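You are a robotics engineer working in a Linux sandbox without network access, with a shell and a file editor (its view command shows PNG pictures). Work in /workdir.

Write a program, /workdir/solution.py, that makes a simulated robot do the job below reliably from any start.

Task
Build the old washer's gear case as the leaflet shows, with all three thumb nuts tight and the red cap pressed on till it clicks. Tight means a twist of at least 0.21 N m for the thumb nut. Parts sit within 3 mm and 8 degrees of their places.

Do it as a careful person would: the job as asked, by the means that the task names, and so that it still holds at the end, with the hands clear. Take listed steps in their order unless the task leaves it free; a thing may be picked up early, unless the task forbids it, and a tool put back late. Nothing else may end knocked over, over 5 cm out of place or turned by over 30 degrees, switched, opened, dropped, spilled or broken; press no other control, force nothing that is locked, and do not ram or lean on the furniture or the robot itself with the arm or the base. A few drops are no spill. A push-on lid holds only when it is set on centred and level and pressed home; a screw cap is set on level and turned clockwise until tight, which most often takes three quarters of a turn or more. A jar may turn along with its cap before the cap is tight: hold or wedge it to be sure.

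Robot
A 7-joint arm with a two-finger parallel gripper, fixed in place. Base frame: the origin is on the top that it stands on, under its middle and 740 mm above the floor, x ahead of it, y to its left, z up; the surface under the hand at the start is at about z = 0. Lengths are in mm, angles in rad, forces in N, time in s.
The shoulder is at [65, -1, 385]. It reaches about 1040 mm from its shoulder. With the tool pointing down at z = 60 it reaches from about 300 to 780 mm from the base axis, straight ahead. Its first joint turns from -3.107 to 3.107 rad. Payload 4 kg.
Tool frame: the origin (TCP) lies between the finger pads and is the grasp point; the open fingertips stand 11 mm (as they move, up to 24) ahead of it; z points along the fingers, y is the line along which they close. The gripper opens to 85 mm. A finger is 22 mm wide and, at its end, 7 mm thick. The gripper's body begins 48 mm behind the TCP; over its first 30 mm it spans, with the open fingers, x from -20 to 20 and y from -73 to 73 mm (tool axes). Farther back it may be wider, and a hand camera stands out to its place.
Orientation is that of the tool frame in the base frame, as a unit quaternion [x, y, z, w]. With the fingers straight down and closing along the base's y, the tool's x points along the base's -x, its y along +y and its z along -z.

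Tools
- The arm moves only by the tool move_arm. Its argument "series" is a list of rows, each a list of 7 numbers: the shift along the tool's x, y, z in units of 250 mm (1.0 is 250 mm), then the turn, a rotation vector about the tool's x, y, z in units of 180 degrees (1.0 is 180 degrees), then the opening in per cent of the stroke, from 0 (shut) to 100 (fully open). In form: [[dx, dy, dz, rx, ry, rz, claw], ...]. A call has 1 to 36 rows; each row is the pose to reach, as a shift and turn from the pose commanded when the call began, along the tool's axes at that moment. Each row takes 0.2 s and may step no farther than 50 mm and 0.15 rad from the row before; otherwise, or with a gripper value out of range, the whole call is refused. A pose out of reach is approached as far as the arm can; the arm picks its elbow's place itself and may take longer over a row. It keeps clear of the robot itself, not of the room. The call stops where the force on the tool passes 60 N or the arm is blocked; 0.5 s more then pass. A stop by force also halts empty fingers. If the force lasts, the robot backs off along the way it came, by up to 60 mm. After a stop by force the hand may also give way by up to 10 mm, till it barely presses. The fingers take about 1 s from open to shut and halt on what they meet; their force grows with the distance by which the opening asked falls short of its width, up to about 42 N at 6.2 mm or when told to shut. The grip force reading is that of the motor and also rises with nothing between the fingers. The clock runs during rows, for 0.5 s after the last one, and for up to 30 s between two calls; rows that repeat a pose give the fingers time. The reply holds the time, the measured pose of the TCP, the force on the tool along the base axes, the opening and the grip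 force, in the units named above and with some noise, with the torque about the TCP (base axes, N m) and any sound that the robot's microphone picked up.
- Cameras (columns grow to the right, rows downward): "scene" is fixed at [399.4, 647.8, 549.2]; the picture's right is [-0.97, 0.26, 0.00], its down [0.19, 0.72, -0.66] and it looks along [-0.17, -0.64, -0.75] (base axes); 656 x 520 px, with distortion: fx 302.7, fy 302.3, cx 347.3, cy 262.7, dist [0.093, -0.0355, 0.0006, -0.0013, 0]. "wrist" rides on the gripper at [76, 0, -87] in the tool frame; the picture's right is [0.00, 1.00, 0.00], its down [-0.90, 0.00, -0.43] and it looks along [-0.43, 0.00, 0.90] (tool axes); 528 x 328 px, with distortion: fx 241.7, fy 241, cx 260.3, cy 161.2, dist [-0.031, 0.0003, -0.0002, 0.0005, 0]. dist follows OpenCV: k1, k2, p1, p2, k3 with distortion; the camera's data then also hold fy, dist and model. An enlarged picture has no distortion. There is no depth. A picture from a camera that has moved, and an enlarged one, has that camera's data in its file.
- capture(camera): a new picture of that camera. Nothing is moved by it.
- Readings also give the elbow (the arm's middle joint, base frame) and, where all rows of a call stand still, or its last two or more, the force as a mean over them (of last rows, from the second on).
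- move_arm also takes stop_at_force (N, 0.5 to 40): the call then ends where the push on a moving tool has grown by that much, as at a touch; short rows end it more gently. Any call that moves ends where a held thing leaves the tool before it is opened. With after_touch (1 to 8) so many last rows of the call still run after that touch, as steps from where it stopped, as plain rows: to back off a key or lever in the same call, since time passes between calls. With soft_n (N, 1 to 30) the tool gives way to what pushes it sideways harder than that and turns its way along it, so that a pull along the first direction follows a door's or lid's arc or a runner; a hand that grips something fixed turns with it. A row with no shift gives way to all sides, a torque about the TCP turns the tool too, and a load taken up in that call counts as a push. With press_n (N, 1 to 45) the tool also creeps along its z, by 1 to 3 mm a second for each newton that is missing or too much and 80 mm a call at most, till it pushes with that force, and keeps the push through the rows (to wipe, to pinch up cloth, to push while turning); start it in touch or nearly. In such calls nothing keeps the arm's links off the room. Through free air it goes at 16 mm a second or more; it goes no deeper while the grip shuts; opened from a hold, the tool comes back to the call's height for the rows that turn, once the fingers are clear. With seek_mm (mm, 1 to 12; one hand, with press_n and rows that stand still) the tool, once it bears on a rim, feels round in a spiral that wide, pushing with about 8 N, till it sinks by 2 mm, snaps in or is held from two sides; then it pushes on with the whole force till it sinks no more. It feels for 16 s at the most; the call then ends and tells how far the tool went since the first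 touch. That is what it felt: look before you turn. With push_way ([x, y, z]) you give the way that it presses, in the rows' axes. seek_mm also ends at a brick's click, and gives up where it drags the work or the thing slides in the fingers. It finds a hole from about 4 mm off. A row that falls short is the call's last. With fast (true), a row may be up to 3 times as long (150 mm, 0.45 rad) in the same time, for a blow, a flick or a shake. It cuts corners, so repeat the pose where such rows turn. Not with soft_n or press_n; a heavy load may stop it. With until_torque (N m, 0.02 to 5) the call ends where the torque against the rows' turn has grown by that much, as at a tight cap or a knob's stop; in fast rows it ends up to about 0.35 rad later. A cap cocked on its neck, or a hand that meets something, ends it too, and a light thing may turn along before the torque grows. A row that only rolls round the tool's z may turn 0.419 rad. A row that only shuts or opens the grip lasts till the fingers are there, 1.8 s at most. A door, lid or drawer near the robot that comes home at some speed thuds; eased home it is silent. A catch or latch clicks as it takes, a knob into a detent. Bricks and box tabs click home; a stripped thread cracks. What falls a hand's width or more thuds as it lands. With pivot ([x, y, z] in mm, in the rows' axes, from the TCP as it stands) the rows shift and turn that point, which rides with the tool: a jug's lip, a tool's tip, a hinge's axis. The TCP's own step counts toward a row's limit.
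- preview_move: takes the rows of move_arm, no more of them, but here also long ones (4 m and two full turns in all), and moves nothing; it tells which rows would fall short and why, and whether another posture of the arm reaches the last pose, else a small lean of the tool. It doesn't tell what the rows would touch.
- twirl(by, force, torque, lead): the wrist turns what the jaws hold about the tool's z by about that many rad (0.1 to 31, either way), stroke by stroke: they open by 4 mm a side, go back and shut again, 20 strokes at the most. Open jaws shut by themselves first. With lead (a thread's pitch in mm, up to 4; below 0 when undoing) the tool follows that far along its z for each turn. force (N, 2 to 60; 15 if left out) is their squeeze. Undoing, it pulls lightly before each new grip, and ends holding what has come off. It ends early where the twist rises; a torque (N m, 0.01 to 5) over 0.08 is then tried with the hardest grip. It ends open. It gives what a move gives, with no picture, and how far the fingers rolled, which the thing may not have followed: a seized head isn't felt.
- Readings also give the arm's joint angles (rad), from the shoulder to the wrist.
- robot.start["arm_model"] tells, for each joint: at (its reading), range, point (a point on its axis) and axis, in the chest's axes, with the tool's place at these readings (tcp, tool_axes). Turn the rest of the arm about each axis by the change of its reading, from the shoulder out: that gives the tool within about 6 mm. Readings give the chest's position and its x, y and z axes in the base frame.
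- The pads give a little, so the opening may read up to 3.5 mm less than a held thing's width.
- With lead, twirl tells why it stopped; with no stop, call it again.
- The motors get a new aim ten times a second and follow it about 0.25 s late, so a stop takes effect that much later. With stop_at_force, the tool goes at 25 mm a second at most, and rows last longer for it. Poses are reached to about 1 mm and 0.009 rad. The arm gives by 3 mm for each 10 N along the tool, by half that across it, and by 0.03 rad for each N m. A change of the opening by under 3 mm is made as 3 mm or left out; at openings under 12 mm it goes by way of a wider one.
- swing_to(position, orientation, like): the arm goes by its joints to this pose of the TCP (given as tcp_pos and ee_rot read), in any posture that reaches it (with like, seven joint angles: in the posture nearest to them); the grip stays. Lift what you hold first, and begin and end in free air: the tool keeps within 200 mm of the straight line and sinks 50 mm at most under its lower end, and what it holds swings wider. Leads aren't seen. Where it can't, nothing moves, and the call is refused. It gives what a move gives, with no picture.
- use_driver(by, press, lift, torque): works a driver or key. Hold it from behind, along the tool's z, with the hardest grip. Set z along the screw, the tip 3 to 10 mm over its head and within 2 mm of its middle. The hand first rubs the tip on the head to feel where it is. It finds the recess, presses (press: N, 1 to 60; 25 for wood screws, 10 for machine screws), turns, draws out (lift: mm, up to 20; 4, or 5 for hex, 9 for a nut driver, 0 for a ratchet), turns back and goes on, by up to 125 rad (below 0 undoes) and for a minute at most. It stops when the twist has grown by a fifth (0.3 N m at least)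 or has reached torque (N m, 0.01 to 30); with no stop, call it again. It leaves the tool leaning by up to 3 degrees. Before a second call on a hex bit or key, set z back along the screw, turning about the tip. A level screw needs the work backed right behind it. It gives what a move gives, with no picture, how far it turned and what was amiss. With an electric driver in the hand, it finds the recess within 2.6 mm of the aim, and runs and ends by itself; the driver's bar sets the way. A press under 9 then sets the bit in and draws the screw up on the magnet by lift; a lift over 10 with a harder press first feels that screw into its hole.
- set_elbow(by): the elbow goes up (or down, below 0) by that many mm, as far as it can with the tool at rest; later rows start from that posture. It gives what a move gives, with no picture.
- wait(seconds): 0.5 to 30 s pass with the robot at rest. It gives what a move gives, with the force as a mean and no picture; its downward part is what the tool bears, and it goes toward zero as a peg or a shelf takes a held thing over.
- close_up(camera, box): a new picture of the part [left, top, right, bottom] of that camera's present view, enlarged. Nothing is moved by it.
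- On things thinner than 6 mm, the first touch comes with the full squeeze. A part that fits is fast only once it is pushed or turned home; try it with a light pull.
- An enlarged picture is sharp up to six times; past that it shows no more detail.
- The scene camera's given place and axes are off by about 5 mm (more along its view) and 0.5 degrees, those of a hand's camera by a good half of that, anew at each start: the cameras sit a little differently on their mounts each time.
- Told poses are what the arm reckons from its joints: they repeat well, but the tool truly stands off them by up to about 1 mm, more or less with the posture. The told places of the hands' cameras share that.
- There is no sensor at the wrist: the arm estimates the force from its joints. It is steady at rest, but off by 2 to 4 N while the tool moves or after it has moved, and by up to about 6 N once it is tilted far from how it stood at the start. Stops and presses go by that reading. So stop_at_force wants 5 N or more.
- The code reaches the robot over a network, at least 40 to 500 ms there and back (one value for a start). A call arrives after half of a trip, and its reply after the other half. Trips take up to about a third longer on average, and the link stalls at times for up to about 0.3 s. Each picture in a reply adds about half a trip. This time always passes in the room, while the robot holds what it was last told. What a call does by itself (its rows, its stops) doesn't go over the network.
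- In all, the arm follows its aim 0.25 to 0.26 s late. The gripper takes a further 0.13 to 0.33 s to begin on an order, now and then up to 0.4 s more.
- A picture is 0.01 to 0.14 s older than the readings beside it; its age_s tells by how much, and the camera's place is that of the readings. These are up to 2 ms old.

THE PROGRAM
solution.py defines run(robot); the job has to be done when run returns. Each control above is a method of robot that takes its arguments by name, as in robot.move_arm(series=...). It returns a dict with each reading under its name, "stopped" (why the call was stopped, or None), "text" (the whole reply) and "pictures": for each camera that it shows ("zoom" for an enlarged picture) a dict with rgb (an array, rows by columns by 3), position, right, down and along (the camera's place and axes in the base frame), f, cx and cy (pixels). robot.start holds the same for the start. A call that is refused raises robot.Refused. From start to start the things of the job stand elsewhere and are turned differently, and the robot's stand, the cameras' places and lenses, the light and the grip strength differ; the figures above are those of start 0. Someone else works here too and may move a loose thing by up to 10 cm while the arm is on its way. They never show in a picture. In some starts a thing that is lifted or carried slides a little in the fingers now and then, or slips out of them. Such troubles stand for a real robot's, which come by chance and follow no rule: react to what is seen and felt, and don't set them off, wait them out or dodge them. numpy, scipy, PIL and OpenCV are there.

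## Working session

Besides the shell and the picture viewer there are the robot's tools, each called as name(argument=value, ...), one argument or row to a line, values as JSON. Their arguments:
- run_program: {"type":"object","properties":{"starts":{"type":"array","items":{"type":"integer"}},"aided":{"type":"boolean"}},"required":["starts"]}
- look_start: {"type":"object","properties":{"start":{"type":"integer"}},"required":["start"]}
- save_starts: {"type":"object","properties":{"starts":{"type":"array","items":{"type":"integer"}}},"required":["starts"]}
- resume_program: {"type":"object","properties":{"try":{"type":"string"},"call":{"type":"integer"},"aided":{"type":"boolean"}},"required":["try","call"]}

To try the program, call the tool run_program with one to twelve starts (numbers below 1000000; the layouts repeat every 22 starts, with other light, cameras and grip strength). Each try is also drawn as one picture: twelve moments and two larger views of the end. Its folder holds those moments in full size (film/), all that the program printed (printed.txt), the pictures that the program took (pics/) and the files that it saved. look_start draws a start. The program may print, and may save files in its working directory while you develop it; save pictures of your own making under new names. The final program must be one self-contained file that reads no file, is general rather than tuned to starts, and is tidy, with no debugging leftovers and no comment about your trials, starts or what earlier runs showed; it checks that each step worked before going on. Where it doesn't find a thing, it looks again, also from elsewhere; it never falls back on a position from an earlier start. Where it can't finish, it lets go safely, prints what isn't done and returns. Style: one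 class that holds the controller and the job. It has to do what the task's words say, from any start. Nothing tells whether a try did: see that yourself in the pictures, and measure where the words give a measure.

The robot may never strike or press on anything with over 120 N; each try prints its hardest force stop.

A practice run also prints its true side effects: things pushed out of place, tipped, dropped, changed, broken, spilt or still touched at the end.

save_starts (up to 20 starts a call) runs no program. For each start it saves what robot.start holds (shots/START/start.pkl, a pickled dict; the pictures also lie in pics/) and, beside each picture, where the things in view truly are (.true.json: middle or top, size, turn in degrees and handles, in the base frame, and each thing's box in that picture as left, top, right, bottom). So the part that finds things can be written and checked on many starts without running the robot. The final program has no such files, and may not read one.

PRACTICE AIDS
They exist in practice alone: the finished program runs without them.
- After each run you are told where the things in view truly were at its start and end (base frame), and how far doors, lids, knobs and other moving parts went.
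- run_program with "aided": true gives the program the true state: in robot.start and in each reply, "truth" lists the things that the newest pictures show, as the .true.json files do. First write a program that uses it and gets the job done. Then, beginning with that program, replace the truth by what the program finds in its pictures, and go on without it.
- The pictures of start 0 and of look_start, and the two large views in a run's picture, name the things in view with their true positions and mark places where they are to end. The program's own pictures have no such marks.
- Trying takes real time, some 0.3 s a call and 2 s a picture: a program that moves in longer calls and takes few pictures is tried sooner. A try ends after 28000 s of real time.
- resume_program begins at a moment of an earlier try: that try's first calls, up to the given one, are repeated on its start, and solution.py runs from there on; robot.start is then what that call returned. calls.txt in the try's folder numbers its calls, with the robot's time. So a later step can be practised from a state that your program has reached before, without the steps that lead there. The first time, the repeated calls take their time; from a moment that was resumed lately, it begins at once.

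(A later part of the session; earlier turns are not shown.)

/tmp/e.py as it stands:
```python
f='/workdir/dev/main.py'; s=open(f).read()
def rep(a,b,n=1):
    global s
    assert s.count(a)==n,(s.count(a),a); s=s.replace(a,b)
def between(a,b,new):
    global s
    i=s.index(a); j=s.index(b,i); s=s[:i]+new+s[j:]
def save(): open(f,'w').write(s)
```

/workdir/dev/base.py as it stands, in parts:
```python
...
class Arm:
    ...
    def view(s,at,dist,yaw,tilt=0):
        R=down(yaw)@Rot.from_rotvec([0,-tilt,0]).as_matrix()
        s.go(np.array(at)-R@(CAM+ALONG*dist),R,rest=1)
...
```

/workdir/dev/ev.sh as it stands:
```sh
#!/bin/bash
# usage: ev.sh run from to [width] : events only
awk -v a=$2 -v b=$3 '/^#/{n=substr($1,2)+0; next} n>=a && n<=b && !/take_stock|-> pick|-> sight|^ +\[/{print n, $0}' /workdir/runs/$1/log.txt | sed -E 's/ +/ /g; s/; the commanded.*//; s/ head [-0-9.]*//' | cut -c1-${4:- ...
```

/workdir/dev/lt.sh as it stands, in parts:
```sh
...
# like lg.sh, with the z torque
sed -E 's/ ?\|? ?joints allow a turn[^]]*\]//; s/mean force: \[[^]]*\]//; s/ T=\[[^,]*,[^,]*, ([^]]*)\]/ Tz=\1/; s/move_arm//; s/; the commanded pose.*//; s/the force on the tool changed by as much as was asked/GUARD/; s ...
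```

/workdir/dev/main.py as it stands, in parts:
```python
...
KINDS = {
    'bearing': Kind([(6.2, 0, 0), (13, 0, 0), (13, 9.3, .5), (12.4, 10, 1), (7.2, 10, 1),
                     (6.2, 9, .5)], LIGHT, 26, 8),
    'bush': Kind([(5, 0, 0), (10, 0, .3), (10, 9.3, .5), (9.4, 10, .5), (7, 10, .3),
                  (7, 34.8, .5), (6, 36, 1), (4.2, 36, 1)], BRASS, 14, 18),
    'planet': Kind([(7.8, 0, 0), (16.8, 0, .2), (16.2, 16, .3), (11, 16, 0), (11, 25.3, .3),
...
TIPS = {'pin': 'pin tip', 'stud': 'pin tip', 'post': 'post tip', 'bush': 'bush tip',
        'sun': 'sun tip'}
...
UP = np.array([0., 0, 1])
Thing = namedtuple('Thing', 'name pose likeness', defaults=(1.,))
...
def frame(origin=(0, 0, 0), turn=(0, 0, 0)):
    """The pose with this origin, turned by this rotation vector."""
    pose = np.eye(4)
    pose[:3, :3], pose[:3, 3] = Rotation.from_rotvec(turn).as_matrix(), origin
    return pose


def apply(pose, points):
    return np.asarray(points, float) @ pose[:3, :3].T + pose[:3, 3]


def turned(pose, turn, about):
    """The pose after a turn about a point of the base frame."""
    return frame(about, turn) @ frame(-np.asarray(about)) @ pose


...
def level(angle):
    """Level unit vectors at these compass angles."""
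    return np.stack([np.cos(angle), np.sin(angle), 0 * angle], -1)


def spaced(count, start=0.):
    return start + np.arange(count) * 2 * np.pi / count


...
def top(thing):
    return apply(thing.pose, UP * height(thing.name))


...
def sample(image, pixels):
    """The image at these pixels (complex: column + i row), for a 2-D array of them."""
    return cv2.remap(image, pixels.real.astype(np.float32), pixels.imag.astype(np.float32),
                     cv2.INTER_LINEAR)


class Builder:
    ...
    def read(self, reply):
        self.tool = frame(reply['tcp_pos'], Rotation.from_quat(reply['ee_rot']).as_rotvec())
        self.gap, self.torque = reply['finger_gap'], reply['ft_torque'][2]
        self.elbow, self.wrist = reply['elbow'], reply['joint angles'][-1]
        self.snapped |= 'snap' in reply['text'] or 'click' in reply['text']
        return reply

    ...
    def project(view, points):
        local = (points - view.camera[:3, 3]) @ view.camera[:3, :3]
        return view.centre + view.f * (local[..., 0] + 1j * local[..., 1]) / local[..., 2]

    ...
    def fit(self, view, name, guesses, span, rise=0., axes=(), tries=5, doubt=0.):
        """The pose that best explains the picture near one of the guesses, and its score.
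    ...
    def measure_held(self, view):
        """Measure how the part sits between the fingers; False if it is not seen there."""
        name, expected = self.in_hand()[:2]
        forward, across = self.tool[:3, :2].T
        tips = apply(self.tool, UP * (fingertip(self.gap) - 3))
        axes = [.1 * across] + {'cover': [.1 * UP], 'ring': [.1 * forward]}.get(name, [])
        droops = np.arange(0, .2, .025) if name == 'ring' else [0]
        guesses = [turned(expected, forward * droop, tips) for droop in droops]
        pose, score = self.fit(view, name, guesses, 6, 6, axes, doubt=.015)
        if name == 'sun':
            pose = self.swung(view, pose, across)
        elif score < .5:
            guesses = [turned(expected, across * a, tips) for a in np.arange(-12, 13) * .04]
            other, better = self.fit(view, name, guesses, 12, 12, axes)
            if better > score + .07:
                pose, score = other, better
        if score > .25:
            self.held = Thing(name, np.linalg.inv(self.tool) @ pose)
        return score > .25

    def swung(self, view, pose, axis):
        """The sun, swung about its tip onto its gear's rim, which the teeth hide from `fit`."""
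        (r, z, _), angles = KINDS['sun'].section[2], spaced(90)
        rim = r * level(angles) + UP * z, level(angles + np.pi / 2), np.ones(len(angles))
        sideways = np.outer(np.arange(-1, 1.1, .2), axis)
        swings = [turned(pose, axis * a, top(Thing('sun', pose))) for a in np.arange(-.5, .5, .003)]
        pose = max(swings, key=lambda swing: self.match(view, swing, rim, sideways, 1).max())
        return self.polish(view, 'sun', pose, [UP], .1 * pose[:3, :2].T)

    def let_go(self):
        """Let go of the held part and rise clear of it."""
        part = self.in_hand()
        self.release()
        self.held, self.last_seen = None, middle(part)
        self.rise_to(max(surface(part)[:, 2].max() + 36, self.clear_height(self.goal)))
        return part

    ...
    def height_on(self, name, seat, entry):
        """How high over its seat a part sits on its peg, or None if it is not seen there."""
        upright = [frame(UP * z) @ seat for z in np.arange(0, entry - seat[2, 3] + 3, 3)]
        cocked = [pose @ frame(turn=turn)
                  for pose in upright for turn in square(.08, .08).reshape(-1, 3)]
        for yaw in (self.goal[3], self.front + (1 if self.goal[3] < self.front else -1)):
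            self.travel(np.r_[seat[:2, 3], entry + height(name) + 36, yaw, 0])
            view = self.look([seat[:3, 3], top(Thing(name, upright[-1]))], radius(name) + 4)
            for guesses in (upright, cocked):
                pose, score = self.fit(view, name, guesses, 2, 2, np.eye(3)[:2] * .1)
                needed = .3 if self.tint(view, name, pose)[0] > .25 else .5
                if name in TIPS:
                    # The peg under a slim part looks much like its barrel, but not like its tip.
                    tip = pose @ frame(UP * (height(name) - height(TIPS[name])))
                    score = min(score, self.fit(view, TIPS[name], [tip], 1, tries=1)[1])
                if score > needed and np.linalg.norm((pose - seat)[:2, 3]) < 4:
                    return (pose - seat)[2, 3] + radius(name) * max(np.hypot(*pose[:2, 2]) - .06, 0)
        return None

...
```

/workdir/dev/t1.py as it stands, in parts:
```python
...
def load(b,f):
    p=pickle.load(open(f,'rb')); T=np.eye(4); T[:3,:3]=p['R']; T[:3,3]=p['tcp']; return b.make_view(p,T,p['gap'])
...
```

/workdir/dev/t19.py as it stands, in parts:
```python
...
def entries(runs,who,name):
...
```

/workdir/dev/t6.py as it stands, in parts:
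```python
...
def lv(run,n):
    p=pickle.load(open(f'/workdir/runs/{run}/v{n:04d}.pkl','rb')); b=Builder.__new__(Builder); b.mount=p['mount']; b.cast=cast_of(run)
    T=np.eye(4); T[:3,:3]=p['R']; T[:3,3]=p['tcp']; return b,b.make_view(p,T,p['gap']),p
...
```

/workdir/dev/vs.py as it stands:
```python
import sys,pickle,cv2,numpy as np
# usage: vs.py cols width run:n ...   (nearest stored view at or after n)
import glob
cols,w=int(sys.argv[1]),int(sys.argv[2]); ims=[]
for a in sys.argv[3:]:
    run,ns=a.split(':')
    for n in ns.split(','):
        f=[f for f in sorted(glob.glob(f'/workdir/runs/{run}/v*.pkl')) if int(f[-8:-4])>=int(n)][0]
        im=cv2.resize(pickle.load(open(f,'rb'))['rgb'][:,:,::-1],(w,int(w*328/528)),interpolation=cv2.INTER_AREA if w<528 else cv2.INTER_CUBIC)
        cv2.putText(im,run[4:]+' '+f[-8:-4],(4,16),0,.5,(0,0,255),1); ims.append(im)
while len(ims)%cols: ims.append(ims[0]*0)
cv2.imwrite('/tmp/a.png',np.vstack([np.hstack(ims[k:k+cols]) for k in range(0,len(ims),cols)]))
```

```bash
cd /workdir; python - <<'E'
exec(open('/tmp/e.py').read())
between("    def swung(self, view, pose, axis):","    def let_go(self):",'''    def swung(self, view, pose):
        """The sun's pose, swung about its tip onto its gear; None if no gear is seen there.

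        The teeth hide the gear's rim from `fit`, but the smooth face ends sharply at their roots.
        """
        (r, z, _), tip = KINDS['sun'].section[2], top(Thing('sun', pose))
        circles = np.multiply.outer(r + np.array([-1.45, -.45, .55]), level(spaced(200))) + UP * z

        def sharpness(swing):
            brightness = sample(view.hues, self.project(view, apply(swing, circles)))[..., 2]
            on_face, at_roots = abs(np.diff(brightness, axis=0)).clip(0, .15).mean(1)
            return at_roots - on_face

        turns = product(np.arange(-.021, .022, .003), np.arange(-.36, .36, .003))
        best = max((turned(pose, view.tool[:3, :2] @ turn, tip) for turn in turns), key=sharpness)
        return best if sharpness(best) > .04 else None

''')
rep("""        if name == 'sun':
            pose = self.swung(view, pose, across)
        elif score < .5:
""","""        swung = self.swung(view, pose) if name == 'sun' else None
        if swung is not None:
            pose, score = swung, 1
        elif score < .5:
""")
between("""                if name in TIPS:
                    # The peg under""","""                if score > needed""","""                if name == 'sun' and score > needed and self.swung(view, pose) is None:
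                    break  # A planet's bush in line with the post looks like the sun's tip.
""")
save()
E
cat > dev/t22.py <<'E'
import sys; sys.path.insert(0,'/workdir/dev')
from t19 import *
from multiprocessing import Pool
def sharp(b,v,pose):
    circles = np.multiply.outer(13.95 + np.array([-1.45, -.45, .55]), level(spaced(200))) + UP * 16; tip=top(Thing('sun',pose))
    def f(s):
        br = sample(v.hues, b.project(v, apply(s, circles)))[..., 2]; a,c=abs(np.diff(br, axis=0)).clip(0, .15).mean(1); return c-a
    best=max((turned(pose, v.tool[:3, :2] @ t, tip) for t in product(np.arange(-.021, .022, .003), np.arange(-.36, .36, .003))),key=f)
    return best,f(best)
def job(e):
    run,n,pos,ax,sc,d=e; b,v,p=lv(run,n); seat=frame(pos-d)
    pose,score=b.fit(v,'sun',[frame(UP*z)@seat for z in np.arange(0,17,3)],2,2,np.eye(3)[:2]*.1)
    sw,s=sharp(b,v,pose)
    return s,f'{run[4:]} {n} old {sc:.2f} z {d[2]:.1f} new {score:.2f} z {(pose-seat)[2,3]:.1f} sharp {s:.3f} ax {np.round(sw[:2,2],3).tolist()}'
if __name__=='__main__':
    for e,pose,depth,good in pickle.load(open('/tmp/sunfits.pk','rb')):
        if depth=='28':
            b,v,p=lv(e[0],e[1]); sw,s=sharp(b,v,pose); print(e[0],good,sw[:3,3]-e[2],round(s,3))
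    for o in sorted(Pool(2).map(job,list(entries(['025','027'],'height_on','sun')))): print(o[1])
E
python dev/t22.py
```

```text
027_start8800 [3.0] [ 0.48 -3.86 -0.65] 0.084
027_start8801 [-1.2] [0.03 1.   0.51] 0.085
027_start8802 [-1.0, -0.9, -0.0] [0.02 1.01 0.54] 0.061
027_start8803 [-1.2] [0.07 0.87 0.96] 0.076
027_start8804 [-0.6, -0.3, 0.0] [0.56 0.77 0.21] 0.075
027_start8806 [-1.8, -1.5] [0.31 1.01 0.74] 0.093
027_start8807 [] [-0.01  1.2   0.57] 0.08
027_start8808 [-1.8, -0.9, -0.4] [0.02 1.03 1.11] 0.09
027_start8810 [-2.0, -1.7, -0.4, 0.6, 1.0] [0.29 0.93 0.18] 0.076
027_start8812 [-1.4, -0.7, 0.2] [0.36 0.68 0.47] 0.096
027_start8814 [1.6, 1.7, 2.5] [ 0.   -1.73 -0.52] 0.071
start6601 302 old 0.14 z -1.4 new 0.22 z 17.3 sharp 0.023 ax [-0.148, 0.106]
start8804 219 old 0.14 z 0.7 new 0.12 z 16.6 sharp 0.025 ax [0.19, 0.133]
start6601 300 old 0.14 z -4.1 new 0.19 z 18.4 sharp 0.025 ax [0.129, 0.247]
start6601 371 old 0.17 z 6.5 new 0.20 z 15.7 sharp 0.026 ax [-0.095, 0.219]
start8814 207 old 0.35 z -4.1 new 0.33 z 4.4 sharp 0.028 ax [0.006, -0.088]
start8806 575 old 0.16 z 11.1 new 0.19 z 17.7 sharp 0.029 ax [-0.077, -0.199]
start8808 209 old 0.43 z 2.2 new 0.40 z 3.4 sharp 0.029 ax [-0.011, -0.004]
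start8800 222 old 0.39 z -1.3 new 0.39 z 5.2 sharp 0.031 ax [0.016, 0.038]
start8810 234 old 0.39 z 0.2 new 0.34 z 1.1 sharp 0.032 ax [-0.005, -0.107]
start8806 564 old 0.40 z 3.8 new 0.36 z 3.4 sharp 0.033 ax [0.012, -0.099]
start8807 212 old 0.42 z 0.9 new 0.41 z 4.0 sharp 0.033 ax [-0.004, -0.008]
start6601 290 old 0.41 z 3.6 new 0.37 z 3.6 sharp 0.033 ax [0.004, -0.089]
start8801 271 old 0.41 z 4.8 new 0.41 z 3.3 sharp 0.034 ax [0.0, 0.086]
start8806 553 old 0.39 z 3.4 new 0.36 z 3.2 sharp 0.035 ax [0.011, -0.097]
start8812 195 old 0.39 z -0.2 new 0.34 z -0.9 sharp 0.035 ax [0.005, -0.114]
start6601 373 old 0.14 z 6.5 new 0.19 z 18.4 sharp 0.036 ax [-0.098, -0.057]
start8802 237 old 0.14 z 0.6 new 0.13 z 12.0 sharp 0.036 ax [-0.09, -0.2]
start8801 273 old 0.15 z -1.3 new 0.13 z 2.5 sharp 0.036 ax [-0.062, -0.063]
start8806 202 old 0.40 z 0.4 new 0.38 z 2.2 sharp 0.037 ax [0.003, -0.087]
start6604 229 old 0.32 z -0.1 new 0.35 z 1.0 sharp 0.037 ax [0.005, -0.091]
start8806 577 old 0.22 z 14.1 new 0.21 z 19.3 sharp 0.037 ax [0.15, -0.118]
start8802 239 old 0.15 z -1.5 new 0.12 z 12.7 sharp 0.037 ax [0.182, -0.104]
start8803 216 old 0.38 z -4.0 new 0.36 z -0.4 sharp 0.037 ax [0.003, -0.106]
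start8804 217 old 0.39 z 6.0 new 0.38 z 5.4 sharp 0.039 ax [0.006, -0.092]
start6601 360 old 0.40 z 2.4 new 0.37 z 1.2 sharp 0.039 ax [-0.0, -0.104]
start6601 280 old 0.40 z 3.8 new 0.37 z 3.2 sharp 0.043 ax [0.006, -0.1]
start8802 448 old 0.37 z -1.7 new 0.41 z -0.3 sharp 0.078 ax [0.0, -0.0]
start6602 246 old 0.36 z -1.4 new 0.40 z -0.1 sharp 0.078 ax [-0.002, -0.002]
start8804 393 old 0.36 z -1.6 new 0.41 z 0.3 sharp 0.086 ax [-0.0, -0.0]
start6601 418 old 0.44 z -2.5 new 0.48 z 0.1 sharp 0.090 ax [-0.001, -0.002]
start8803 408 old 0.40 z -2.3 new 0.45 z 0.7 sharp 0.093 ax [0.001, 0.007]
start6600 218 old 0.40 z 6.7 new 0.47 z 0.7 sharp 0.094 ax [0.002, 0.002]
start6612 268 old 0.36 z -3.3 new 0.44 z 0.8 sharp 0.094 ax [-0.002, 0.005]
start6600 227 old 0.39 z 4.7 new 0.45 z 1.2 sharp 0.095 ax [0.003, 0.003]
start6609 230 old 0.42 z -0.7 new 0.53 z 0.3 sharp 0.095 ax [0.002, 0.003]
start8810 407 old 0.38 z -3.9 new 0.46 z 1.3 sharp 0.095 ax [-0.001, 0.009]
start6608 248 old 0.51 z -1.7 new 0.60 z 0.1 sharp 0.097 ax [-0.003, 0.001]
start8814 630 old 0.33 z -1.4 new 0.44 z 0.8 sharp 0.098 ax [-0.002, 0.004]
start6600 236 old 0.39 z -2.3 new 0.49 z 0.9 sharp 0.098 ax [0.004, 0.004]
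start6607 238 old 0.41 z -0.7 new 0.50 z 0.2 sharp 0.099 ax [0.0, 0.001]
start8800 397 old 0.45 z -3.0 new 0.51 z 0.5 sharp 0.099 ax [-0.003, 0.002]
start6610 230 old 0.46 z -0.9 new 0.53 z 0.1 sharp 0.099 ax [-0.003, 0.002]
start8807 404 old 0.46 z -0.5 new 0.54 z 0.5 sharp 0.100 ax [0.004, 0.003]
start6606 256 old 0.39 z -3.2 new 0.53 z 0.5 sharp 0.100 ax [0.002, 0.006]
start6614 219 old 0.42 z -1.1 new 0.52 z 0.4 sharp 0.102 ax [0.003, 0.004]
start8808 382 old 0.45 z -2.0 new 0.54 z 0.4 sharp 0.102 ax [0.002, 0.002]
start8801 605 old 0.48 z -1.7 new 0.59 z 0.4 sharp 0.106 ax [-0.0, 0.002]
start8812 396 old 0.47 z -2.1 new 0.56 z 0.4 sharp 0.106 ax [0.001, 0.002]
start8806 714 old 0.43 z -1.5 new 0.56 z 0.4 sharp 0.107 ax [0.003, 0.004]
```

```bash
cd /workdir; python - <<'E'
exec(open('/tmp/e.py').read())
rep("sharpness(best) > .04 else","sharpness(best) > .05 else")
between("""                if name == 'sun' and score > needed and self.swung""","""                    return (pose - seat)[2, 3]""","""                if name == 'sun':
                    # By its outline alone, a bush in line with the bare post passes for its tip.
                    pose = self.swung(view, pose)
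                if score > needed and pose is not None and np.linalg.norm((pose - seat)[:2, 3]) < 4:
""")
save()
E
dev/ev.sh 027_start8806 380 715 150 | grep -v "fit \(sight\|measure_held\)\|sight None" | cut -c1-170 | awk '{k=$0; sub(/^[^ ]* /,"",k)} k!=p{print} {p=k}' | head -150
```

```text
382 -> start_on False
398 !! put_on: Setback it would not go on
402 fit recognise sun [293.93, 485.84, 8.29] axis [0.002, -0.002] score 0.48 tint [0.63, 0.0] d=[1.8, 9.5, -0.0]
402 -> locate sun 292,476,8 1.00 => sun 294,488,8 0.41
411 -> start_on False
438 !! put_on: Setback it would not go on
441 fit recognise sun [404.71, 473.91, -15.14] axis [0.003, -0.0] score 0.19 tint [0.78, 0.43] d=[-6.9, -2.6, -21.2]
442 fit recognise sun [401.65, 484.23, 19.35] axis [0.003, -0.0] score 0.24 tint [0.67, 0.43] d=[-10.0, 7.7, 13.3]
442 -> locate sun 412,476,6 1.00 => None
442 !! pick: Setback it is no longer where it was
444 -> fallen 444 [412.0, 476.0, 8.0] sun 424,345,20 0.28 ax[-0.04, 0.74, 0.67]; sun 401,497,22 0.30 ax[0.04, -0.99, -0.1]; sun 407,477,13 0.23 ax[0.0
444 -> fallen 444 [350.0, 345.0, 33.0] sun 371,418,17 0.18 ax[0.65, -0.04, 0.76]; sun 375,416,29 0.16 ax[0.63, -0.04, 0.77]; sun 377,407,64 0.16 ax[0.
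444 -> fallen 444 [350.0, 345.0, 66.0] sun 323,442,89 0.24 ax[-0.48, -0.83, -0.28]
446 fit recognise sun [404.1, 497.99, 21.19] axis [0.041, -0.994] score 0.49 tint [0.83, 0.4] d=[2.7, 0.1, -2.8]
446 -> locate sun 401,498,24 0.30 ax[0.04, -0.99, -0.1] => sun 403,499,24 0.46 ax[0.06, -0.99, -0.11]
446 -> search None
448 fit recognise sun [403.24, 498.2, 22.18] axis [0.056, -0.993] score 0.62 tint [0.77, 0.37] d=[0.0, -0.9, -1.9]
448 -> locate sun 403,499,24 0.46 ax[0.06, -0.99, -0.11] => sun 403,499,24 0.45 ax[0.06, -0.99, -0.1]
471 fit recognise sun [462.73, 484.9, 34.08] axis [-0.324, 0.324] score 0.15 tint [0.19, 0.36] d=[7.4, 22.5, 19.7]
472 fit recognise sun [461.89, 485.66, 38.01] axis [-0.324, 0.324] score 0.20 tint [0.2, 0.11] d=[6.6, 23.2, 23.6]
472 -> locate sun 455,462,14 1.00 ax[-0.32, 0.32, 0.89] => None
472 !! pick: Setback it is no longer where it was
474 -> fallen 474 [442.0, 476.0, 8.0] sun 442,482,32 0.37 ax[-0.58, 0.79, -0.21]; sun 426,341,19 0.21 ax[-0.04, 0.74, 0.67]; sun 586,471,12 0.18 ax[-0
474 -> fallen 474 [350.0, 345.0, 33.0] sun 368,428,51 0.22 ax[0.59, 0.14, 0.8]; sun 369,421,32 0.18 ax[0.62, 0.01, 0.79]
474 -> fallen 474 [350.0, 345.0, 66.0] sun 322,430,67 0.17 ax[-0.58, -0.8, -0.13]; sun 324,423,41 0.21 ax[-0.61, -0.79, 0.07]
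476 fit recognise sun [442.53, 480.96, 24.25] axis [-0.577, 0.788] score 0.56 tint [0.67, 0.0] d=[0.7, -1.0, -7.4]
476 -> locate sun 442,482,32 0.37 ax[-0.58, 0.79, -0.21] => sun 443,482,27 0.40 ax[-0.58, 0.8, -0.16]
476 -> search None
478 fit recognise sun [442.48, 482.49, 25.54] axis [-0.583, 0.797] score 0.48 tint [0.71, 0.04] d=[-0.8, 0.6, -1.7]
478 -> locate sun 443,482,27 0.40 ax[-0.58, 0.8, -0.16] => sun 443,482,27 0.40 ax[-0.58, 0.8, -0.16]
483 !! pick: Setback the fingers closed on nothing
488 -> fallen 488 [419.0, 516.0, 8.0] sun 471,499,15 0.22 ax[-0.46, 0.1, 0.88]; sun 466,497,14 0.25 ax[-0.4, 0.13, 0.91]; sun 310,407,17 0.23 ax[0.38,
488 -> fallen 488 [350.0, 345.0, 33.0] 
488 -> fallen 488 [350.0, 345.0, 66.0] 
490 fit recognise sun [458.86, 488.24, 6.07] axis [-0.401, 0.13] score 0.17 tint [0.4, 0.07] d=[-7.1, -9.1, -8.0]
491 fit recognise sun [460.27, 484.92, -0.41] axis [-0.401, 0.13] score 0.17 tint [0.44, 0.07] d=[-5.6, -12.4, -14.5]
491 -> locate sun 466,497,14 0.25 ax[-0.4, 0.13, 0.91] => None
493 fit recognise sun [300.73, 409.27, 36.78] axis [0.378, 0.501] score 0.29 tint [0.81, 0.64] d=[-12.6, -4.6, 7.7]
494 fit recognise sun [301.43, 415.85, 49.48] axis [0.378, 0.501] score 0.39 tint [0.83, 0.61] d=[-11.9, 1.9, 20.4]
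494 -> locate sun 313,414,29 0.23 ax[0.38, 0.5, 0.78] => None
496 fit recognise sun [317.81, 424.73, 44.34] axis [0.555, 0.381] score 0.24 tint [0.88, 0.71] d=[-14.5, 0.3, 14.6]
497 fit recognise sun [319.13, 428.98, 52.61] axis [0.555, 0.381] score 0.33 tint [0.89, 0.53] d=[-13.2, 4.6, 22.9]
497 -> locate sun 332,424,30 0.21 ax[0.56, 0.38, 0.74] => None
499 -> fallen 499 [419.0, 516.0, 8.0] sun 446,490,18 0.20 ax[-0.12, 0.62, 0.78]; sun 408,393,18 0.23 ax[-0.04, 0.66, 0.75]; sun 457,474,25 0.23 ax[-0.
499 -> fallen 499 [350.0, 345.0, 33.0] 
499 -> fallen 499 [350.0, 345.0, 66.0] 
501 fit recognise sun [406.32, 390.39, 47.06] axis [-0.038, 0.657] score 0.12 tint [0.92, 0.75] d=[-5.8, -7.7, 19.6]
502 fit recognise sun [414.92, 383.89, 22.32] axis [-0.038, 0.657] score 0.16 tint [0.66, 0.43] d=[2.8, -14.2, -5.2]
502 -> locate sun 412,398,27 0.23 ax[-0.04, 0.66, 0.75] => None
504 fit recognise sun [448.61, 483.79, 19.49] axis [-0.624, 0.775] score 0.48 tint [0.72, 0.0] d=[-8.5, 9.8, -4.4]
504 -> locate sun 457,474,24 0.23 ax[-0.62, 0.77, -0.1] => sun 449,485,24 0.41 ax[-0.62, 0.77, -0.1]
506 fit recognise sun [444.36, 484.9, 40.72] axis [-0.117, 0.62] score 0.34 tint [0.45, 0.46] d=[-1.3, -5.3, 23.6]
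507 fit recognise sun [450.69, 487.65, 36.69] axis [-0.117, 0.62] score 0.34 tint [0.45, 0.14] d=[5.0, -2.6, 19.6]
507 -> locate sun 446,490,17 0.20 ax[-0.12, 0.62, 0.78] => None
509 -> fallen 509 [350.0, 345.0, 8.0] sun 325,346,12 0.25 ax[0.15, -0.26, 0.95]; sun 365,297,14 0.27 ax[-0.31, 0.32, 0.9]; sun 351,342,12 0.28 ax[-0.1
509 -> fallen 509 [350.0, 345.0, 33.0] sun 361,381,18 0.28 ax[0.02, -0.34, 0.94]; sun 393,315,11 0.28 ax[-0.29, 0.43, 0.86]; sun 386,373,26 0.26 ax[-0
509 -> fallen 509 [350.0, 345.0, 66.0] sun 381,376,70 0.27 ax[-0.49, -0.17, 0.85]; sun 357,315,49 0.22 ax[-0.36, 0.24, 0.9]; sun 352,318,60 0.22 ax[-0
511 fit recognise sun [393.69, 382.21, 79.26] axis [-0.492, -0.17] score 0.26 tint [0.78, 1.0] d=[12.5, 6.2, 9.3]
512 fit recognise sun [394.02, 376.45, 70.83] axis [-0.492, -0.17] score 0.33 tint [0.74, 1.0] d=[12.9, 0.5, 0.9]
512 -> locate sun 381,376,70 0.27 ax[-0.49, -0.17, 0.85] => None
514 fit recognise sun [354.93, 365.06, 69.57] axis [-0.346, -0.105] score 0.11 tint [0.7, 0.4] d=[4.3, 17.1, 11.3]
515 fit recognise sun [353.54, 320.28, 43.42] axis [-0.346, -0.105] score 0.19 tint [0.12, 0.67] d=[2.9, -27.7, -14.9]
515 -> locate sun 351,348,58 0.24 ax[-0.35, -0.11, 0.93] => None
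517 fit recognise sun [281.79, 361.46, 24.08] axis [0.266, -0.088] score 0.19 tint [0.97, 0.5] d=[-2.1, -1.0, -7.6]
518 fit recognise sun [282.21, 360.66, 23.6] axis [0.266, -0.088] score 0.20 tint [0.99, 0.6] d=[-1.7, -1.8, -8.1]
518 -> locate sun 284,362,32 0.23 ax[0.27, -0.09, 0.96] => None
520 -> fallen 520 [608.0, 356.0, 8.0] sun 440,492,14 0.33 ax[0.41, -0.01, 0.91]; sun 594,244,17 0.33 ax[-0.2, 0.65, 0.73]; sun 636,471,10 0.24 ax[-0.1
522 fit recognise sun [441.21, 487.89, 5.15] axis [0.409, -0.006] score 0.27 tint [0.36, 0.33] d=[1.6, -4.1, -8.8]
523 fit recognise sun [441.9, 496.81, 26.38] axis [0.409, -0.006] score 0.29 tint [0.31, 0.13] d=[2.3, 4.8, 12.5]
523 -> locate sun 440,492,14 0.33 ax[0.41, -0.01, 0.91] => None
525 fit recognise sun [637.77, 481.64, 31.05] axis [-0.154, -0.06] score 0.14 tint [0.29, 0.23] d=[2.6, 11.4, 6.7]
526 fit recognise sun [637.51, 482.32, 28.73] axis [-0.154, -0.06] score 0.16 tint [0.28, 0.13] d=[2.3, 12.0, 4.4]
526 -> locate sun 635,470,24 0.24 ax[-0.15, -0.06, 0.99] => None
528 fit recognise sun [642.69, 474.34, 35.91] axis [-0.554, 0.017] score 0.12 tint [0.26, 0.17] d=[1.2, 5.1, 5.9]
529 fit recognise sun [643.27, 474.85, 33.25] axis [-0.554, 0.017] score 0.17 tint [0.35, 0.13] d=[1.7, 5.6, 3.2]
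529 -> locate sun 642,469,30 0.21 ax[-0.55, 0.02, 0.83] => None
531 -> fallen 531 [352.0, 356.0, 8.0] sun 352,338,17 0.27 ax[-0.02, 0.57, 0.82]; sun 344,371,14 0.30 ax[0.39, -0.16, 0.91]; sun 390,337,14 0.29 ax[-0.
531 -> fallen 531 [350.0, 345.0, 33.0] sun 349,345,67 0.19 ax[0.01, 0.6, 0.8]; sun 383,330,46 0.31 ax[-0.09, 0.44, 0.89]; sun 320,326,54 0.33 ax[0.06,
531 -> fallen 531 [350.0, 345.0, 66.0] sun 385,351,74 0.25 ax[-0.42, 0.03, 0.91]; sun 322,342,85 0.24 ax[0.08, 0.46, 0.89]; sun 350,350,65 0.31 ax[0.0
533 fit recognise sun [313.31, 330.64, 57.52] axis [0.059, 0.511] score 0.25 tint [0.89, 0.89] d=[-7.4, 1.2, -6.3]
534 fit recognise sun [313.66, 321.52, 35.56] axis [0.059, 0.511] score 0.44 tint [0.91, 0.71] d=[-7.1, -7.9, -28.2]
534 -> locate sun 321,329,64 0.33 ax[0.06, 0.51, 0.86] => None
536 fit recognise sun [349.55, 347.37, 38.05] axis [0.006, 0.55] score 0.34 tint [0.84, 0.64] d=[0.0, -2.8, -26.8]
537 fit recognise sun [349.9, 355.92, 64.27] axis [0.006, 0.55] score 0.35 tint [0.88, 0.64] d=[0.4, 5.8, -0.5]
537 -> locate sun 350,350,65 0.31 ax[0.01, 0.55, 0.84] => None
539 fit recognise sun [388.65, 335.38, 48.47] axis [-0.089, 0.442] score 0.25 tint [0.78, 0.68] d=[7.6, -1.4, -15.5]
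540 fit recognise sun [387.03, 342.97, 65.92] axis [-0.089, 0.442] score 0.51 tint [0.84, 0.96] d=[6.0, 6.2, 1.9]
540 -> locate sun 381,337,64 0.31 ax[-0.09, 0.44, 0.89] => None
542 -> fallen 542 [96.0, 356.0, 8.0] sun 28,357,11 0.19 ax[0.15, 0.1, 0.98]; sun 30,327,15 0.23 ax[0.13, 0.45, 0.89]; sun 164,321,12 0.22 ax[-0.19, 0.
544 fit recognise sun [20.32, 334.74, 23.69] axis [0.13, 0.445] score 0.23 tint [0.89, 0.71] d=[-12.0, 3.2, -5.0]
545 fit recognise sun [19.78, 332.69, 18.35] axis [0.13, 0.445] score 0.30 tint [0.93, 0.75] d=[-12.6, 1.1, -10.4]
545 -> locate sun 32,332,29 0.23 ax[0.13, 0.45, 0.89] => None
547 fit recognise sun [170.43, 313.62, 17.59] axis [-0.191, 0.23] score 0.24 tint [0.9, 0.46] d=[9.6, -14.1, -12.7]
548 fit recognise sun [170.83, 318.42, 21.79] axis [-0.191, 0.23] score 0.31 tint [1.0, 0.5] d=[10.0, -9.3, -8.5]
548 -> locate sun 161,328,30 0.22 ax[-0.19, 0.23, 0.95] => None
550 fit recognise sun [29.51, 378.2, 39.22] axis [0.06, 0.092] score 0.34 tint [0.56, 0.23] d=[-8.3, 16.2, 15.6]
551 fit recognise sun [29.29, 376.1, 37.57] axis [0.06, 0.092] score 0.43 tint [0.7, 0.17] d=[-8.5, 14.1, 14.0]
551 -> locate sun 38,362,24 0.22 => None
551 !! search: Setback it was not found
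551 !! pick: Setback it was not found
553 fit height_on sun [350.27, 348.59, 35.43] axis [0.004, -0.003] score 0.39 tint [0.93, 0.82] d=[-0.1, 3.3, 3.4]
553 fit height_on sun tip [350.6, 348.35, 114.43] axis [0.004, -0.003] score 0.57 tint [0.45, 1.0] d=[-0.0, -0.0, 0.0]
553 -> height_on 3.4492939016468434
562 -> press True
564 fit height_on sun [350.39, 348.51, 35.77] axis [0.005, -0.003] score 0.40 tint [0.94, 0.82] d=[0.0, 3.3, 3.8]
564 fit height_on sun tip [350.77, 348.19, 114.76] axis [0.005, -0.003] score 0.60 tint [0.46, 1.0] d=[-0.0, -0.1, 0.0]
564 -> height_on 3.7831405394388433
573 -> press True
575 fit height_on sun [349.31, 341.15, 43.11] axis [-0.003, -0.0] score 0.16 tint [0.78, 0.36] d=[-1.0, -4.1, 11.1]
575 fit height_on sun tip [349.06, 341.15, 122.11] axis [-0.003, -0.0] score 0.35 tint [1.0, 0.5] d=[-0.0, 0.0, 0.0]
575 fit height_on sun [352.6, 344.37, 33.55] axis [0.081, 0.009] score 0.19 tint [0.8, 0.79] d=[2.2, -0.9, 1.6]
575 fit height_on sun tip [360.16, 344.42, 112.29] axis [0.081, 0.009] score 0.36 tint [0.44, 0.85] d=[1.2, -0.6, 0.0]
577 fit height_on sun [353.75, 344.16, 46.05] axis [-0.018, 0.006] score 0.22 tint [0.79, 0.43] d=[3.4, -1.1, 14.1]
577 fit height_on sun tip [352.36, 344.68, 125.03] axis [-0.018, 0.006] score 0.43 tint [1.0, 0.5] d=[0.0, 0.0, 0.0]
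577 fit height_on sun [347.08, 344.97, 46.02] axis [0.07, -0.001] score 0.23 tint [0.78, 0.39] d=[-3.3, -0.3, 14.0]
577 fit height_on sun tip [352.61, 344.95, 124.83] axis [0.07, -0.001] score 0.43 tint [1.0, 0.46] d=[0.0, 0.0, 0.0]
577 -> height_on None
579 -> fallen 579 [419.0, 516.0, 8.0] sun 285,356,20 0.27 ax[0.22, 0.67, 0.71]; sun 447,488,42 0.36 ax[-0.62, 0.71, -0.33]; sun 339,324,16 0.21 ax[-0.
579 -> fallen 579 [350.0, 345.0, 33.0] sun 311,436,85 0.24 ax[0.43, 0.52, 0.74]; sun 318,385,12 0.16 ax[0.45, 0.51, 0.73]; sun 299,405,36 0.21 ax[0.34
579 -> fallen 579 [350.0, 345.0, 66.0] sun 307,410,52 0.22 ax[-0.41, -0.85, -0.33]
581 fit recognise sun [448.15, 487.14, 31.27] axis [-0.624, 0.707] score 0.45 tint [0.7, 0.04] d=[1.5, -1.2, -10.2]
582 fit recognise sun [447.88, 487.54, 31.56] axis [-0.624, 0.707] score 0.46 tint [0.71, 0.18] d=[1.2, -0.8, -9.9]
582 -> locate sun 447,488,41 0.36 ax[-0.62, 0.71, -0.33] => sun 448,486,24 0.35 ax[-0.63, 0.76, -0.11]
582 -> search None
584 fit recognise sun [449.04, 484.66, 21.74] axis [-0.635, 0.764] score 0.49 tint [0.64, 0.07] d=[0.7, -1.5, -2.5]
584 -> locate sun 448,486,24 0.35 ax[-0.63, 0.76, -0.11] => sun 449,486,24 0.38 ax[-0.63, 0.76, -0.11]
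587 !! pick: Setback the fingers closed on nothing
591 -> fallen 591 [422.0, 518.0, 8.0] sun 285,363,20 0.27 ax[0.23, 0.63, 0.74]; sun 383,408,13 0.19 ax[-0.37, -0.09, 0.93]; sun 390,371,16 0.20 ax[-0.
591 -> fallen 591 [350.0, 345.0, 33.0] sun 289,389,46 0.19 ax[0.24, 0.6, 0.76]; sun 296,385,4 0.20 ax[0.42, 0.55, 0.73]; sun 281,356,40 0.20 ax[0.3, 0
591 -> fallen 591 [350.0, 345.0, 66.0] 
593 fit recognise sun [392.79, 377.22, 38.61] axis [-0.444, 0.316] score 0.20 tint [0.91, 0.75] d=[2.5, -3.0, 8.8]
594 fit recognise sun [391.56, 372.45, 29.72] axis [-0.444, 0.316] score 0.41 tint [0.91, 0.86] d=[1.3, -7.8, -0.1]
594 -> locate sun 390,380,30 0.20 ax[-0.44, 0.32, 0.84] => None
596 -> fallen 596 [422.0, 518.0, 8.0] sun 442,501,15 0.21 ax[0.46, 0.05, 0.89]; sun 459,476,35 0.24 ax[-0.61, 0.75, -0.25]; sun 528,472,13 0.35 ax[-0.
596 -> fallen 596 [350.0, 345.0, 33.0] 
596 -> fallen 596 [350.0, 345.0, 66.0] 
598 fit recognise sun [536.22, 494.97, 28.6] axis [-0.162, 0.371] score 0.30 tint [0.15, 0.32] d=[9.0, 20.3, 8.8]
599 fit recognise sun [537.16, 497.33, 31.87] axis [-0.162, 0.371] score 0.38 tint [0.15, 0.0] d=[9.9, 22.7, 12.0]
599 -> locate sun 527,475,20 0.35 ax[-0.16, 0.37, 0.91] => sun 527,483,29 0.27 ax[-0.04, 0.5, 0.87]
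599 -> search None
601 fit recognise sun [529.86, 475.5, 45.87] axis [-0.038, 0.496] score 0.31 tint [0.46, 0.27] d=[3.2, -7.8, 16.8]
602 fit recognise sun [530.48, 477.01, 49.51] axis [-0.038, 0.496] score 0.32 tint [0.46, 0.0] d=[3.8, -6.3, 20.4]
602 -> locate sun 527,483,29 0.27 ax[-0.04, 0.5, 0.87] => sun 529,484,40 0.31 ax[-0.04, 0.39, 0.92]
602 !! pick: Setback the place is out of reach
604 fit recognise sun [529.84, 484.63, 35.75] axis [-0.038, 0.385] score 0.36 tint [0.43, 0.0] d=[1.1, 0.7, -3.8]
605 fit recognise sun [530.42, 463.9, -2.24] axis [-0.038, 0.385] score 0.47 tint [0.75, 0.12] d=[1.7, -20.1, -41.8]
605 -> locate sun 529,484,40 0.31 ax[-0.04, 0.39, 0.92] => sun 530,473,20 0.31 ax[-0.03, 0.44, 0.9]
608 !! pick: Setback the fingers closed on nothing
610 -> fallen 610 [529.0, 491.0, 8.0] sun 408,379,11 0.19 ax[-0.2, -0.11, 0.97]; sun 368,385,13 0.19 ax[0.26, -0.19, 0.95]; sun 377,300,18 0.24 ax[0.3
612 fit recognise sun [372.48, 304.61, 39.28] axis [0.301, 0.588] score 0.21 tint [0.85, 0.89] d=[-7.6, -3.8, 9.7]
```

```bash
cd /workdir; awk '/^#448 /,/^#488 /' runs/027_start8806/log.txt | cut -c1-210 | sed 's/ T=\[[^]]*\]//; s/ r=[0-9]*//' ; awk '/^#584 /,/^#589 /' runs/027_start8806/log.txt | cut -c1-210 | sed 's/ T=\[[^]]*\]//; s/ r=[0-9]*//'; python dev/vs.py 3 600 027_start8806:438,448,458,471,478,584
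```

```text
#448 t=686 close_up look<locate {'box': [158, 78, 362, 204]}
   fit recognise sun [403.24, 498.2, 22.18] axis [0.056, -0.993] head 3.2 score 0.62 tint [0.77, 0.37] d=[0.0, -0.9, -1.9]
  -> locate sun 403,499,24 0.46 ax[0.06, -0.99, -0.11] => sun 403,499,24 0.45 ax[0.06, -0.99, -0.1]
#449 t=692 move_arm[14] travel<pick  p=[406.4, 449.9, 119.9] F=[-0.1, 1.9, -1.1] gap=21.9 gf=0.0 j7=-0.46 
#450 t=696 move_arm[14] travel<pick  p=[406.1, 442.9, 119.8] F=[-0.8, 1.8, 0.5] gap=21.9 gf=0.1 j7=-1.68 
#451 t=698 set_elbow[0] raise_elbow<travel {'by': 48.47249697881148} p=[406.3, 443.1, 120.1] F=[-1.7, 1.0, 0.5] gap=21.9 gf=0.0 j7=-1.97 
#452 t=702 move_arm[17] pick<install {'stop_at_force': 10} p=[406.2, 442.9, 35.4] F=[-0.9, 0.3, 1.7] gap=21.9 gf=0.0 j7=-1.89 
#453 t=704 move_arm[1] grip<pick  p=[406.3, 443.1, 36.2] F=[-1.2, 0.4, 2.0] gap=11.6 gf=34.9 j7=-1.88 
  -> pick None
#454 t=705 move_arm[1] grip<regroup  p=[406.3, 442.9, 36.2] F=[-1.1, -0.1, 1.7] gap=11.6 gf=34.7 j7=-1.88 
#455 t=706 move_arm[3] withdraw<regroup  p=[405.0, 442.6, 127.2] F=[-0.5, 2.6, -2.0] gap=11.6 gf=34.3 j7=-1.97 
#456 t=706 close_up look<set_down {'box': [120, 130, 406, 307]}
   fit measure_held sun [405.06, 498.28, 114.65] axis [0.001, -0.992] head 0.1 score 0.53 tint [0.88, 0.27] d=[0.2, -0.4, -0.2]
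#457 t=708 move_arm[4] travel<set_down  p=[406.4, 443.2, 132.8] F=[-0.4, 0.4, -0.6] gap=11.6 gf=34.9 j7=-2.12 
#458 t=712 move_arm[16] travel<set_down  p=[428.1, 455.5, 132.7] F=[-0.8, -0.1, -1.7] gap=11.6 gf=34.4 j7=-0.50 
#459 t=717 move_arm[18] travel<set_down  p=[450.7, 467.8, 133.0] F=[-1.5, -0.9, -1.3] gap=11.6 gf=34.3 j7=1.26 
#460 t=718 move_arm[5] travel<set_down  p=[451.3, 467.8, 159.8] F=[-1.2, -0.2, -1.7] gap=11.6 gf=34.9 j7=1.66 
#461 t=721 set_elbow[0] raise_elbow<travel {'by': 62.86616667998385} p=[450.8, 468.0, 159.9] F=[-1.2, 0.9, -1.0] gap=11.6 gf=35.0 j7=2.02 
#462 t=722 move_arm[4] travel<set_down  p=[451.4, 467.4, 160.1] F=[-2.5, 1.2, 0.5] gap=11.6 gf=35.0 j7=2.16 
#463 t=727 move_arm[19] set_down<install {'stop_at_force': 8} p=[450.2, 467.8, 71.0] F=[-2.3, 0.7, 5.4] gap=11.6 gf=35.1 j7=2.24 
#464 t=728 move_arm[1] release<let_go  p=[450.2, 467.8, 71.0] F=[-2.1, 0.8, 5.4] gap=11.6 gf=34.1 j7=2.24 
#465 t=730 move_arm[1] grip<release  p=[450.2, 467.5, 70.1] F=[-1.7, 1.8, 2.9] gap=18.0 gf=0.0 j7=2.24 
#466 t=731 move_arm[2] let_go<set_down  p=[450.1, 467.1, 130.1] F=[-0.5, 1.5, 1.2] gap=18.0 gf=0.0 j7=2.19 
#467 t=732 move_arm[1] withdraw<regroup  p=[450.8, 467.5, 145.1] F=[-1.2, 2.2, 1.1] gap=18.0 gf=0.0 j7=2.17 
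#468 t=734 move_arm[5] travel<locate  p=[451.2, 467.6, 144.6] F=[-1.5, 0.9, 1.0] gap=29.9 gf=0.0 j7=1.97 
#469 t=736 move_arm[6] travel<locate  p=[450.4, 467.9, 145.1] F=[-1.1, 0.8, 1.2] gap=29.9 gf=0.1 j7=1.55 
#470 t=739 move_arm[10] travel<locate  p=[441.6, 476.2, 149.7] F=[-0.5, 1.7, -1.1] gap=29.9 gf=0.1 j7=0.86 
#471 t=739 close_up look<locate {'box': [215, 120, 306, 177]}
   fit recognise sun [462.73, 484.9, 34.08] axis [-0.324, 0.324] head -134.8 score 0.15 tint [0.19, 0.36] d=[7.4, 22.5, 19.7]
#472 t=739 close_up look<locate {'box': [76, 8, 451, 241]}
   fit recognise sun [461.89, 485.66, 38.01] axis [-0.324, 0.324] head -134.8 score 0.20 tint [0.2, 0.11] d=[6.6, 23.2, 23.6]
  -> locate sun 455,462,14 1.00 ax[-0.32, 0.32, 0.89] => None
  !! pick: Setback it is no longer where it was
#473 t=746 move_arm[6] travel<overview  p=[441.0, 495.5, 293.6] F=[-1.5, 0.5, 0.2] gap=84.8 gf=0.0 j7=0.79 
#474 t=746 close_up look<overview {'box': [106, 1, 419, 195]}
  -> take_stock bearing 529,470,8 0.74; cap 489,264,8 0.72; cover 160,315,8 0.50; nut 635,471,8 0.85; nut 585,471,8 0.85; nut 684,472,8 0.74; pulley 28,345,8 0.77; ring 615,298,8 0.63; seal 23,266,8 0.81
  -> fallen 474 [442.0, 476.0, 8.0] sun 442,482,32 0.37 ax[-0.58, 0.79, -0.21]; sun 426,341,19 0.21 ax[-0.04, 0.74, 0.67]; sun 586,471,12 0.18 ax[-0.11, 0.25, 0.96]; sun 279,338,20 0.17 ax[0.33, 0.76, 0.56]; su
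  -> fallen 474 [350.0, 345.0, 33.0] sun 368,428,51 0.22 ax[0.59, 0.14, 0.8]; sun 369,421,32 0.18 ax[0.62, 0.01, 0.79]
  -> fallen 474 [350.0, 345.0, 66.0] sun 322,430,67 0.17 ax[-0.58, -0.8, -0.13]; sun 324,423,41 0.21 ax[-0.61, -0.79, 0.07]
#475 t=770 move_arm[7] travel<locate  p=[417.4, 516.3, 120.6] F=[-1.2, 1.6, 0.4] gap=29.6 gf=0.1 j7=0.79 
#476 t=770 close_up look<locate {'box': [166, 90, 367, 214]}
   fit recognise sun [442.53, 480.96, 24.25] axis [-0.577, 0.788] head 45.5 score 0.56 tint [0.67, 0.0] d=[0.7, -1.0, -7.4]
  -> locate sun 442,482,32 0.37 ax[-0.58, 0.79, -0.21] => sun 443,482,27 0.40 ax[-0.58, 0.8, -0.16]
  -> search None
#477 t=774 move_arm[3] travel<locate  p=[419.2, 515.5, 117.4] F=[-2.9, 1.5, 1.9] gap=29.6 gf=0.0 j7=0.79 
#478 t=774 close_up look<locate {'box': [166, 88, 366, 212]}
   fit recognise sun [442.48, 482.49, 25.54] axis [-0.583, 0.797] head 43.1 score 0.48 tint [0.71, 0.04] d=[-0.8, 0.6, -1.7]
  -> locate sun 443,482,27 0.40 ax[-0.58, 0.8, -0.16] => sun 443,482,27 0.40 ax[-0.58, 0.8, -0.16]
#479 t=780 move_arm[7] travel<pick  p=[408.5, 528.3, 118.2] F=[-0.7, -0.4, 1.0] gap=21.6 gf=0.0 j7=1.09 
#480 t=782 move_arm[8] travel<pick  p=[398.0, 541.6, 122.9] F=[-0.8, 1.5, 1.1] gap=21.6 gf=0.1 j7=1.21 
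#481 t=783 move_arm[3] travel<pick  p=[398.4, 540.8, 123.8] F=[-1.3, 2.3, 1.9] gap=21.6 gf=0.0 j7=1.12 
#482 t=788 move_arm[18] pick<install {'stop_at_force': 10} p=[398.6, 540.7, 35.7] F=[-0.3, 0.8, 0.5] gap=21.6 gf=0.2 j7=1.07 
#483 t=789 move_arm[1] grip<pick  p=[399.2, 542.7, 40.2] F=[-1.0, 1.4, 4.8] gap=0.0 gf=25.4 j7=1.07 
  !! pick: Setback the fingers closed on nothing
#484 t=791 move_arm[2] withdraw<regroup  p=[398.7, 540.3, 122.4] F=[-1.4, 0.8, 1.2] gap=0.0 gf=28.3 j7=1.13 stopped in row 2: the held thing left the tool; the commanded pose is now th
#485 t=792 move_arm[1] withdraw<regroup  p=[398.5, 540.2, 124.6] F=[-2.1, 1.4, 0.5] gap=0.0 gf=28.3 j7=1.13 
#486 t=795 move_arm[7] travel<overview  p=[399.1, 539.7, 243.3] F=[-2.0, 0.8, -0.4] gap=85.2 gf=0.1 j7=1.40 
#487 t=798 move_arm[10] travel<overview  p=[419.2, 536.0, 292.8] F=[-1.1, 1.5, 1.4] gap=85.2 gf=0.0 j7=0.71 
#488 t=798 close_up look<overview {'box': [106, 1, 419, 196]}
#584 t=1192 close_up look<locate {'box': [169, 90, 363, 211]}
   fit recognise sun [449.04, 484.66, 21.74] axis [-0.635, 0.764] head 45.7 score 0.49 tint [0.64, 0.07] d=[0.7, -1.5, -2.5]
  -> locate sun 448,486,24 0.35 ax[-0.63, 0.76, -0.11] => sun 449,486,24 0.38 ax[-0.63, 0.76, -0.11]
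#585 t=1199 move_arm[8] travel<pick  p=[403.5, 541.1, 86.3] F=[-1.0, 0.7, 1.7] gap=22.4 gf=0.3 j7=0.84 
#586 t=1202 move_arm[10] pick<install {'stop_at_force': 10} p=[403.3, 541.3, 36.2] F=[-2.0, 0.8, 2.1] gap=22.4 gf=0.1 j7=0.82 
#587 t=1203 move_arm[1] grip<pick  p=[403.6, 542.9, 39.8] F=[-2.8, 1.7, 5.5] gap=0.0 gf=24.6 j7=0.82 
  !! pick: Setback the fingers closed on nothing
#588 t=1204 move_arm[2] withdraw<regroup  p=[403.7, 539.7, 85.0] F=[-2.3, 0.5, 0.8] gap=0.0 gf=27.9 j7=0.84 stopped in row 2: the held thing left the tool; the commanded pose is now t
#589 t=1205 move_arm[1] withdraw<regroup  p=[403.7, 539.6, 85.9] F=[-2.3, 0.1, 0.7] gap=0.0 gf=28.2 j7=0.84 
```

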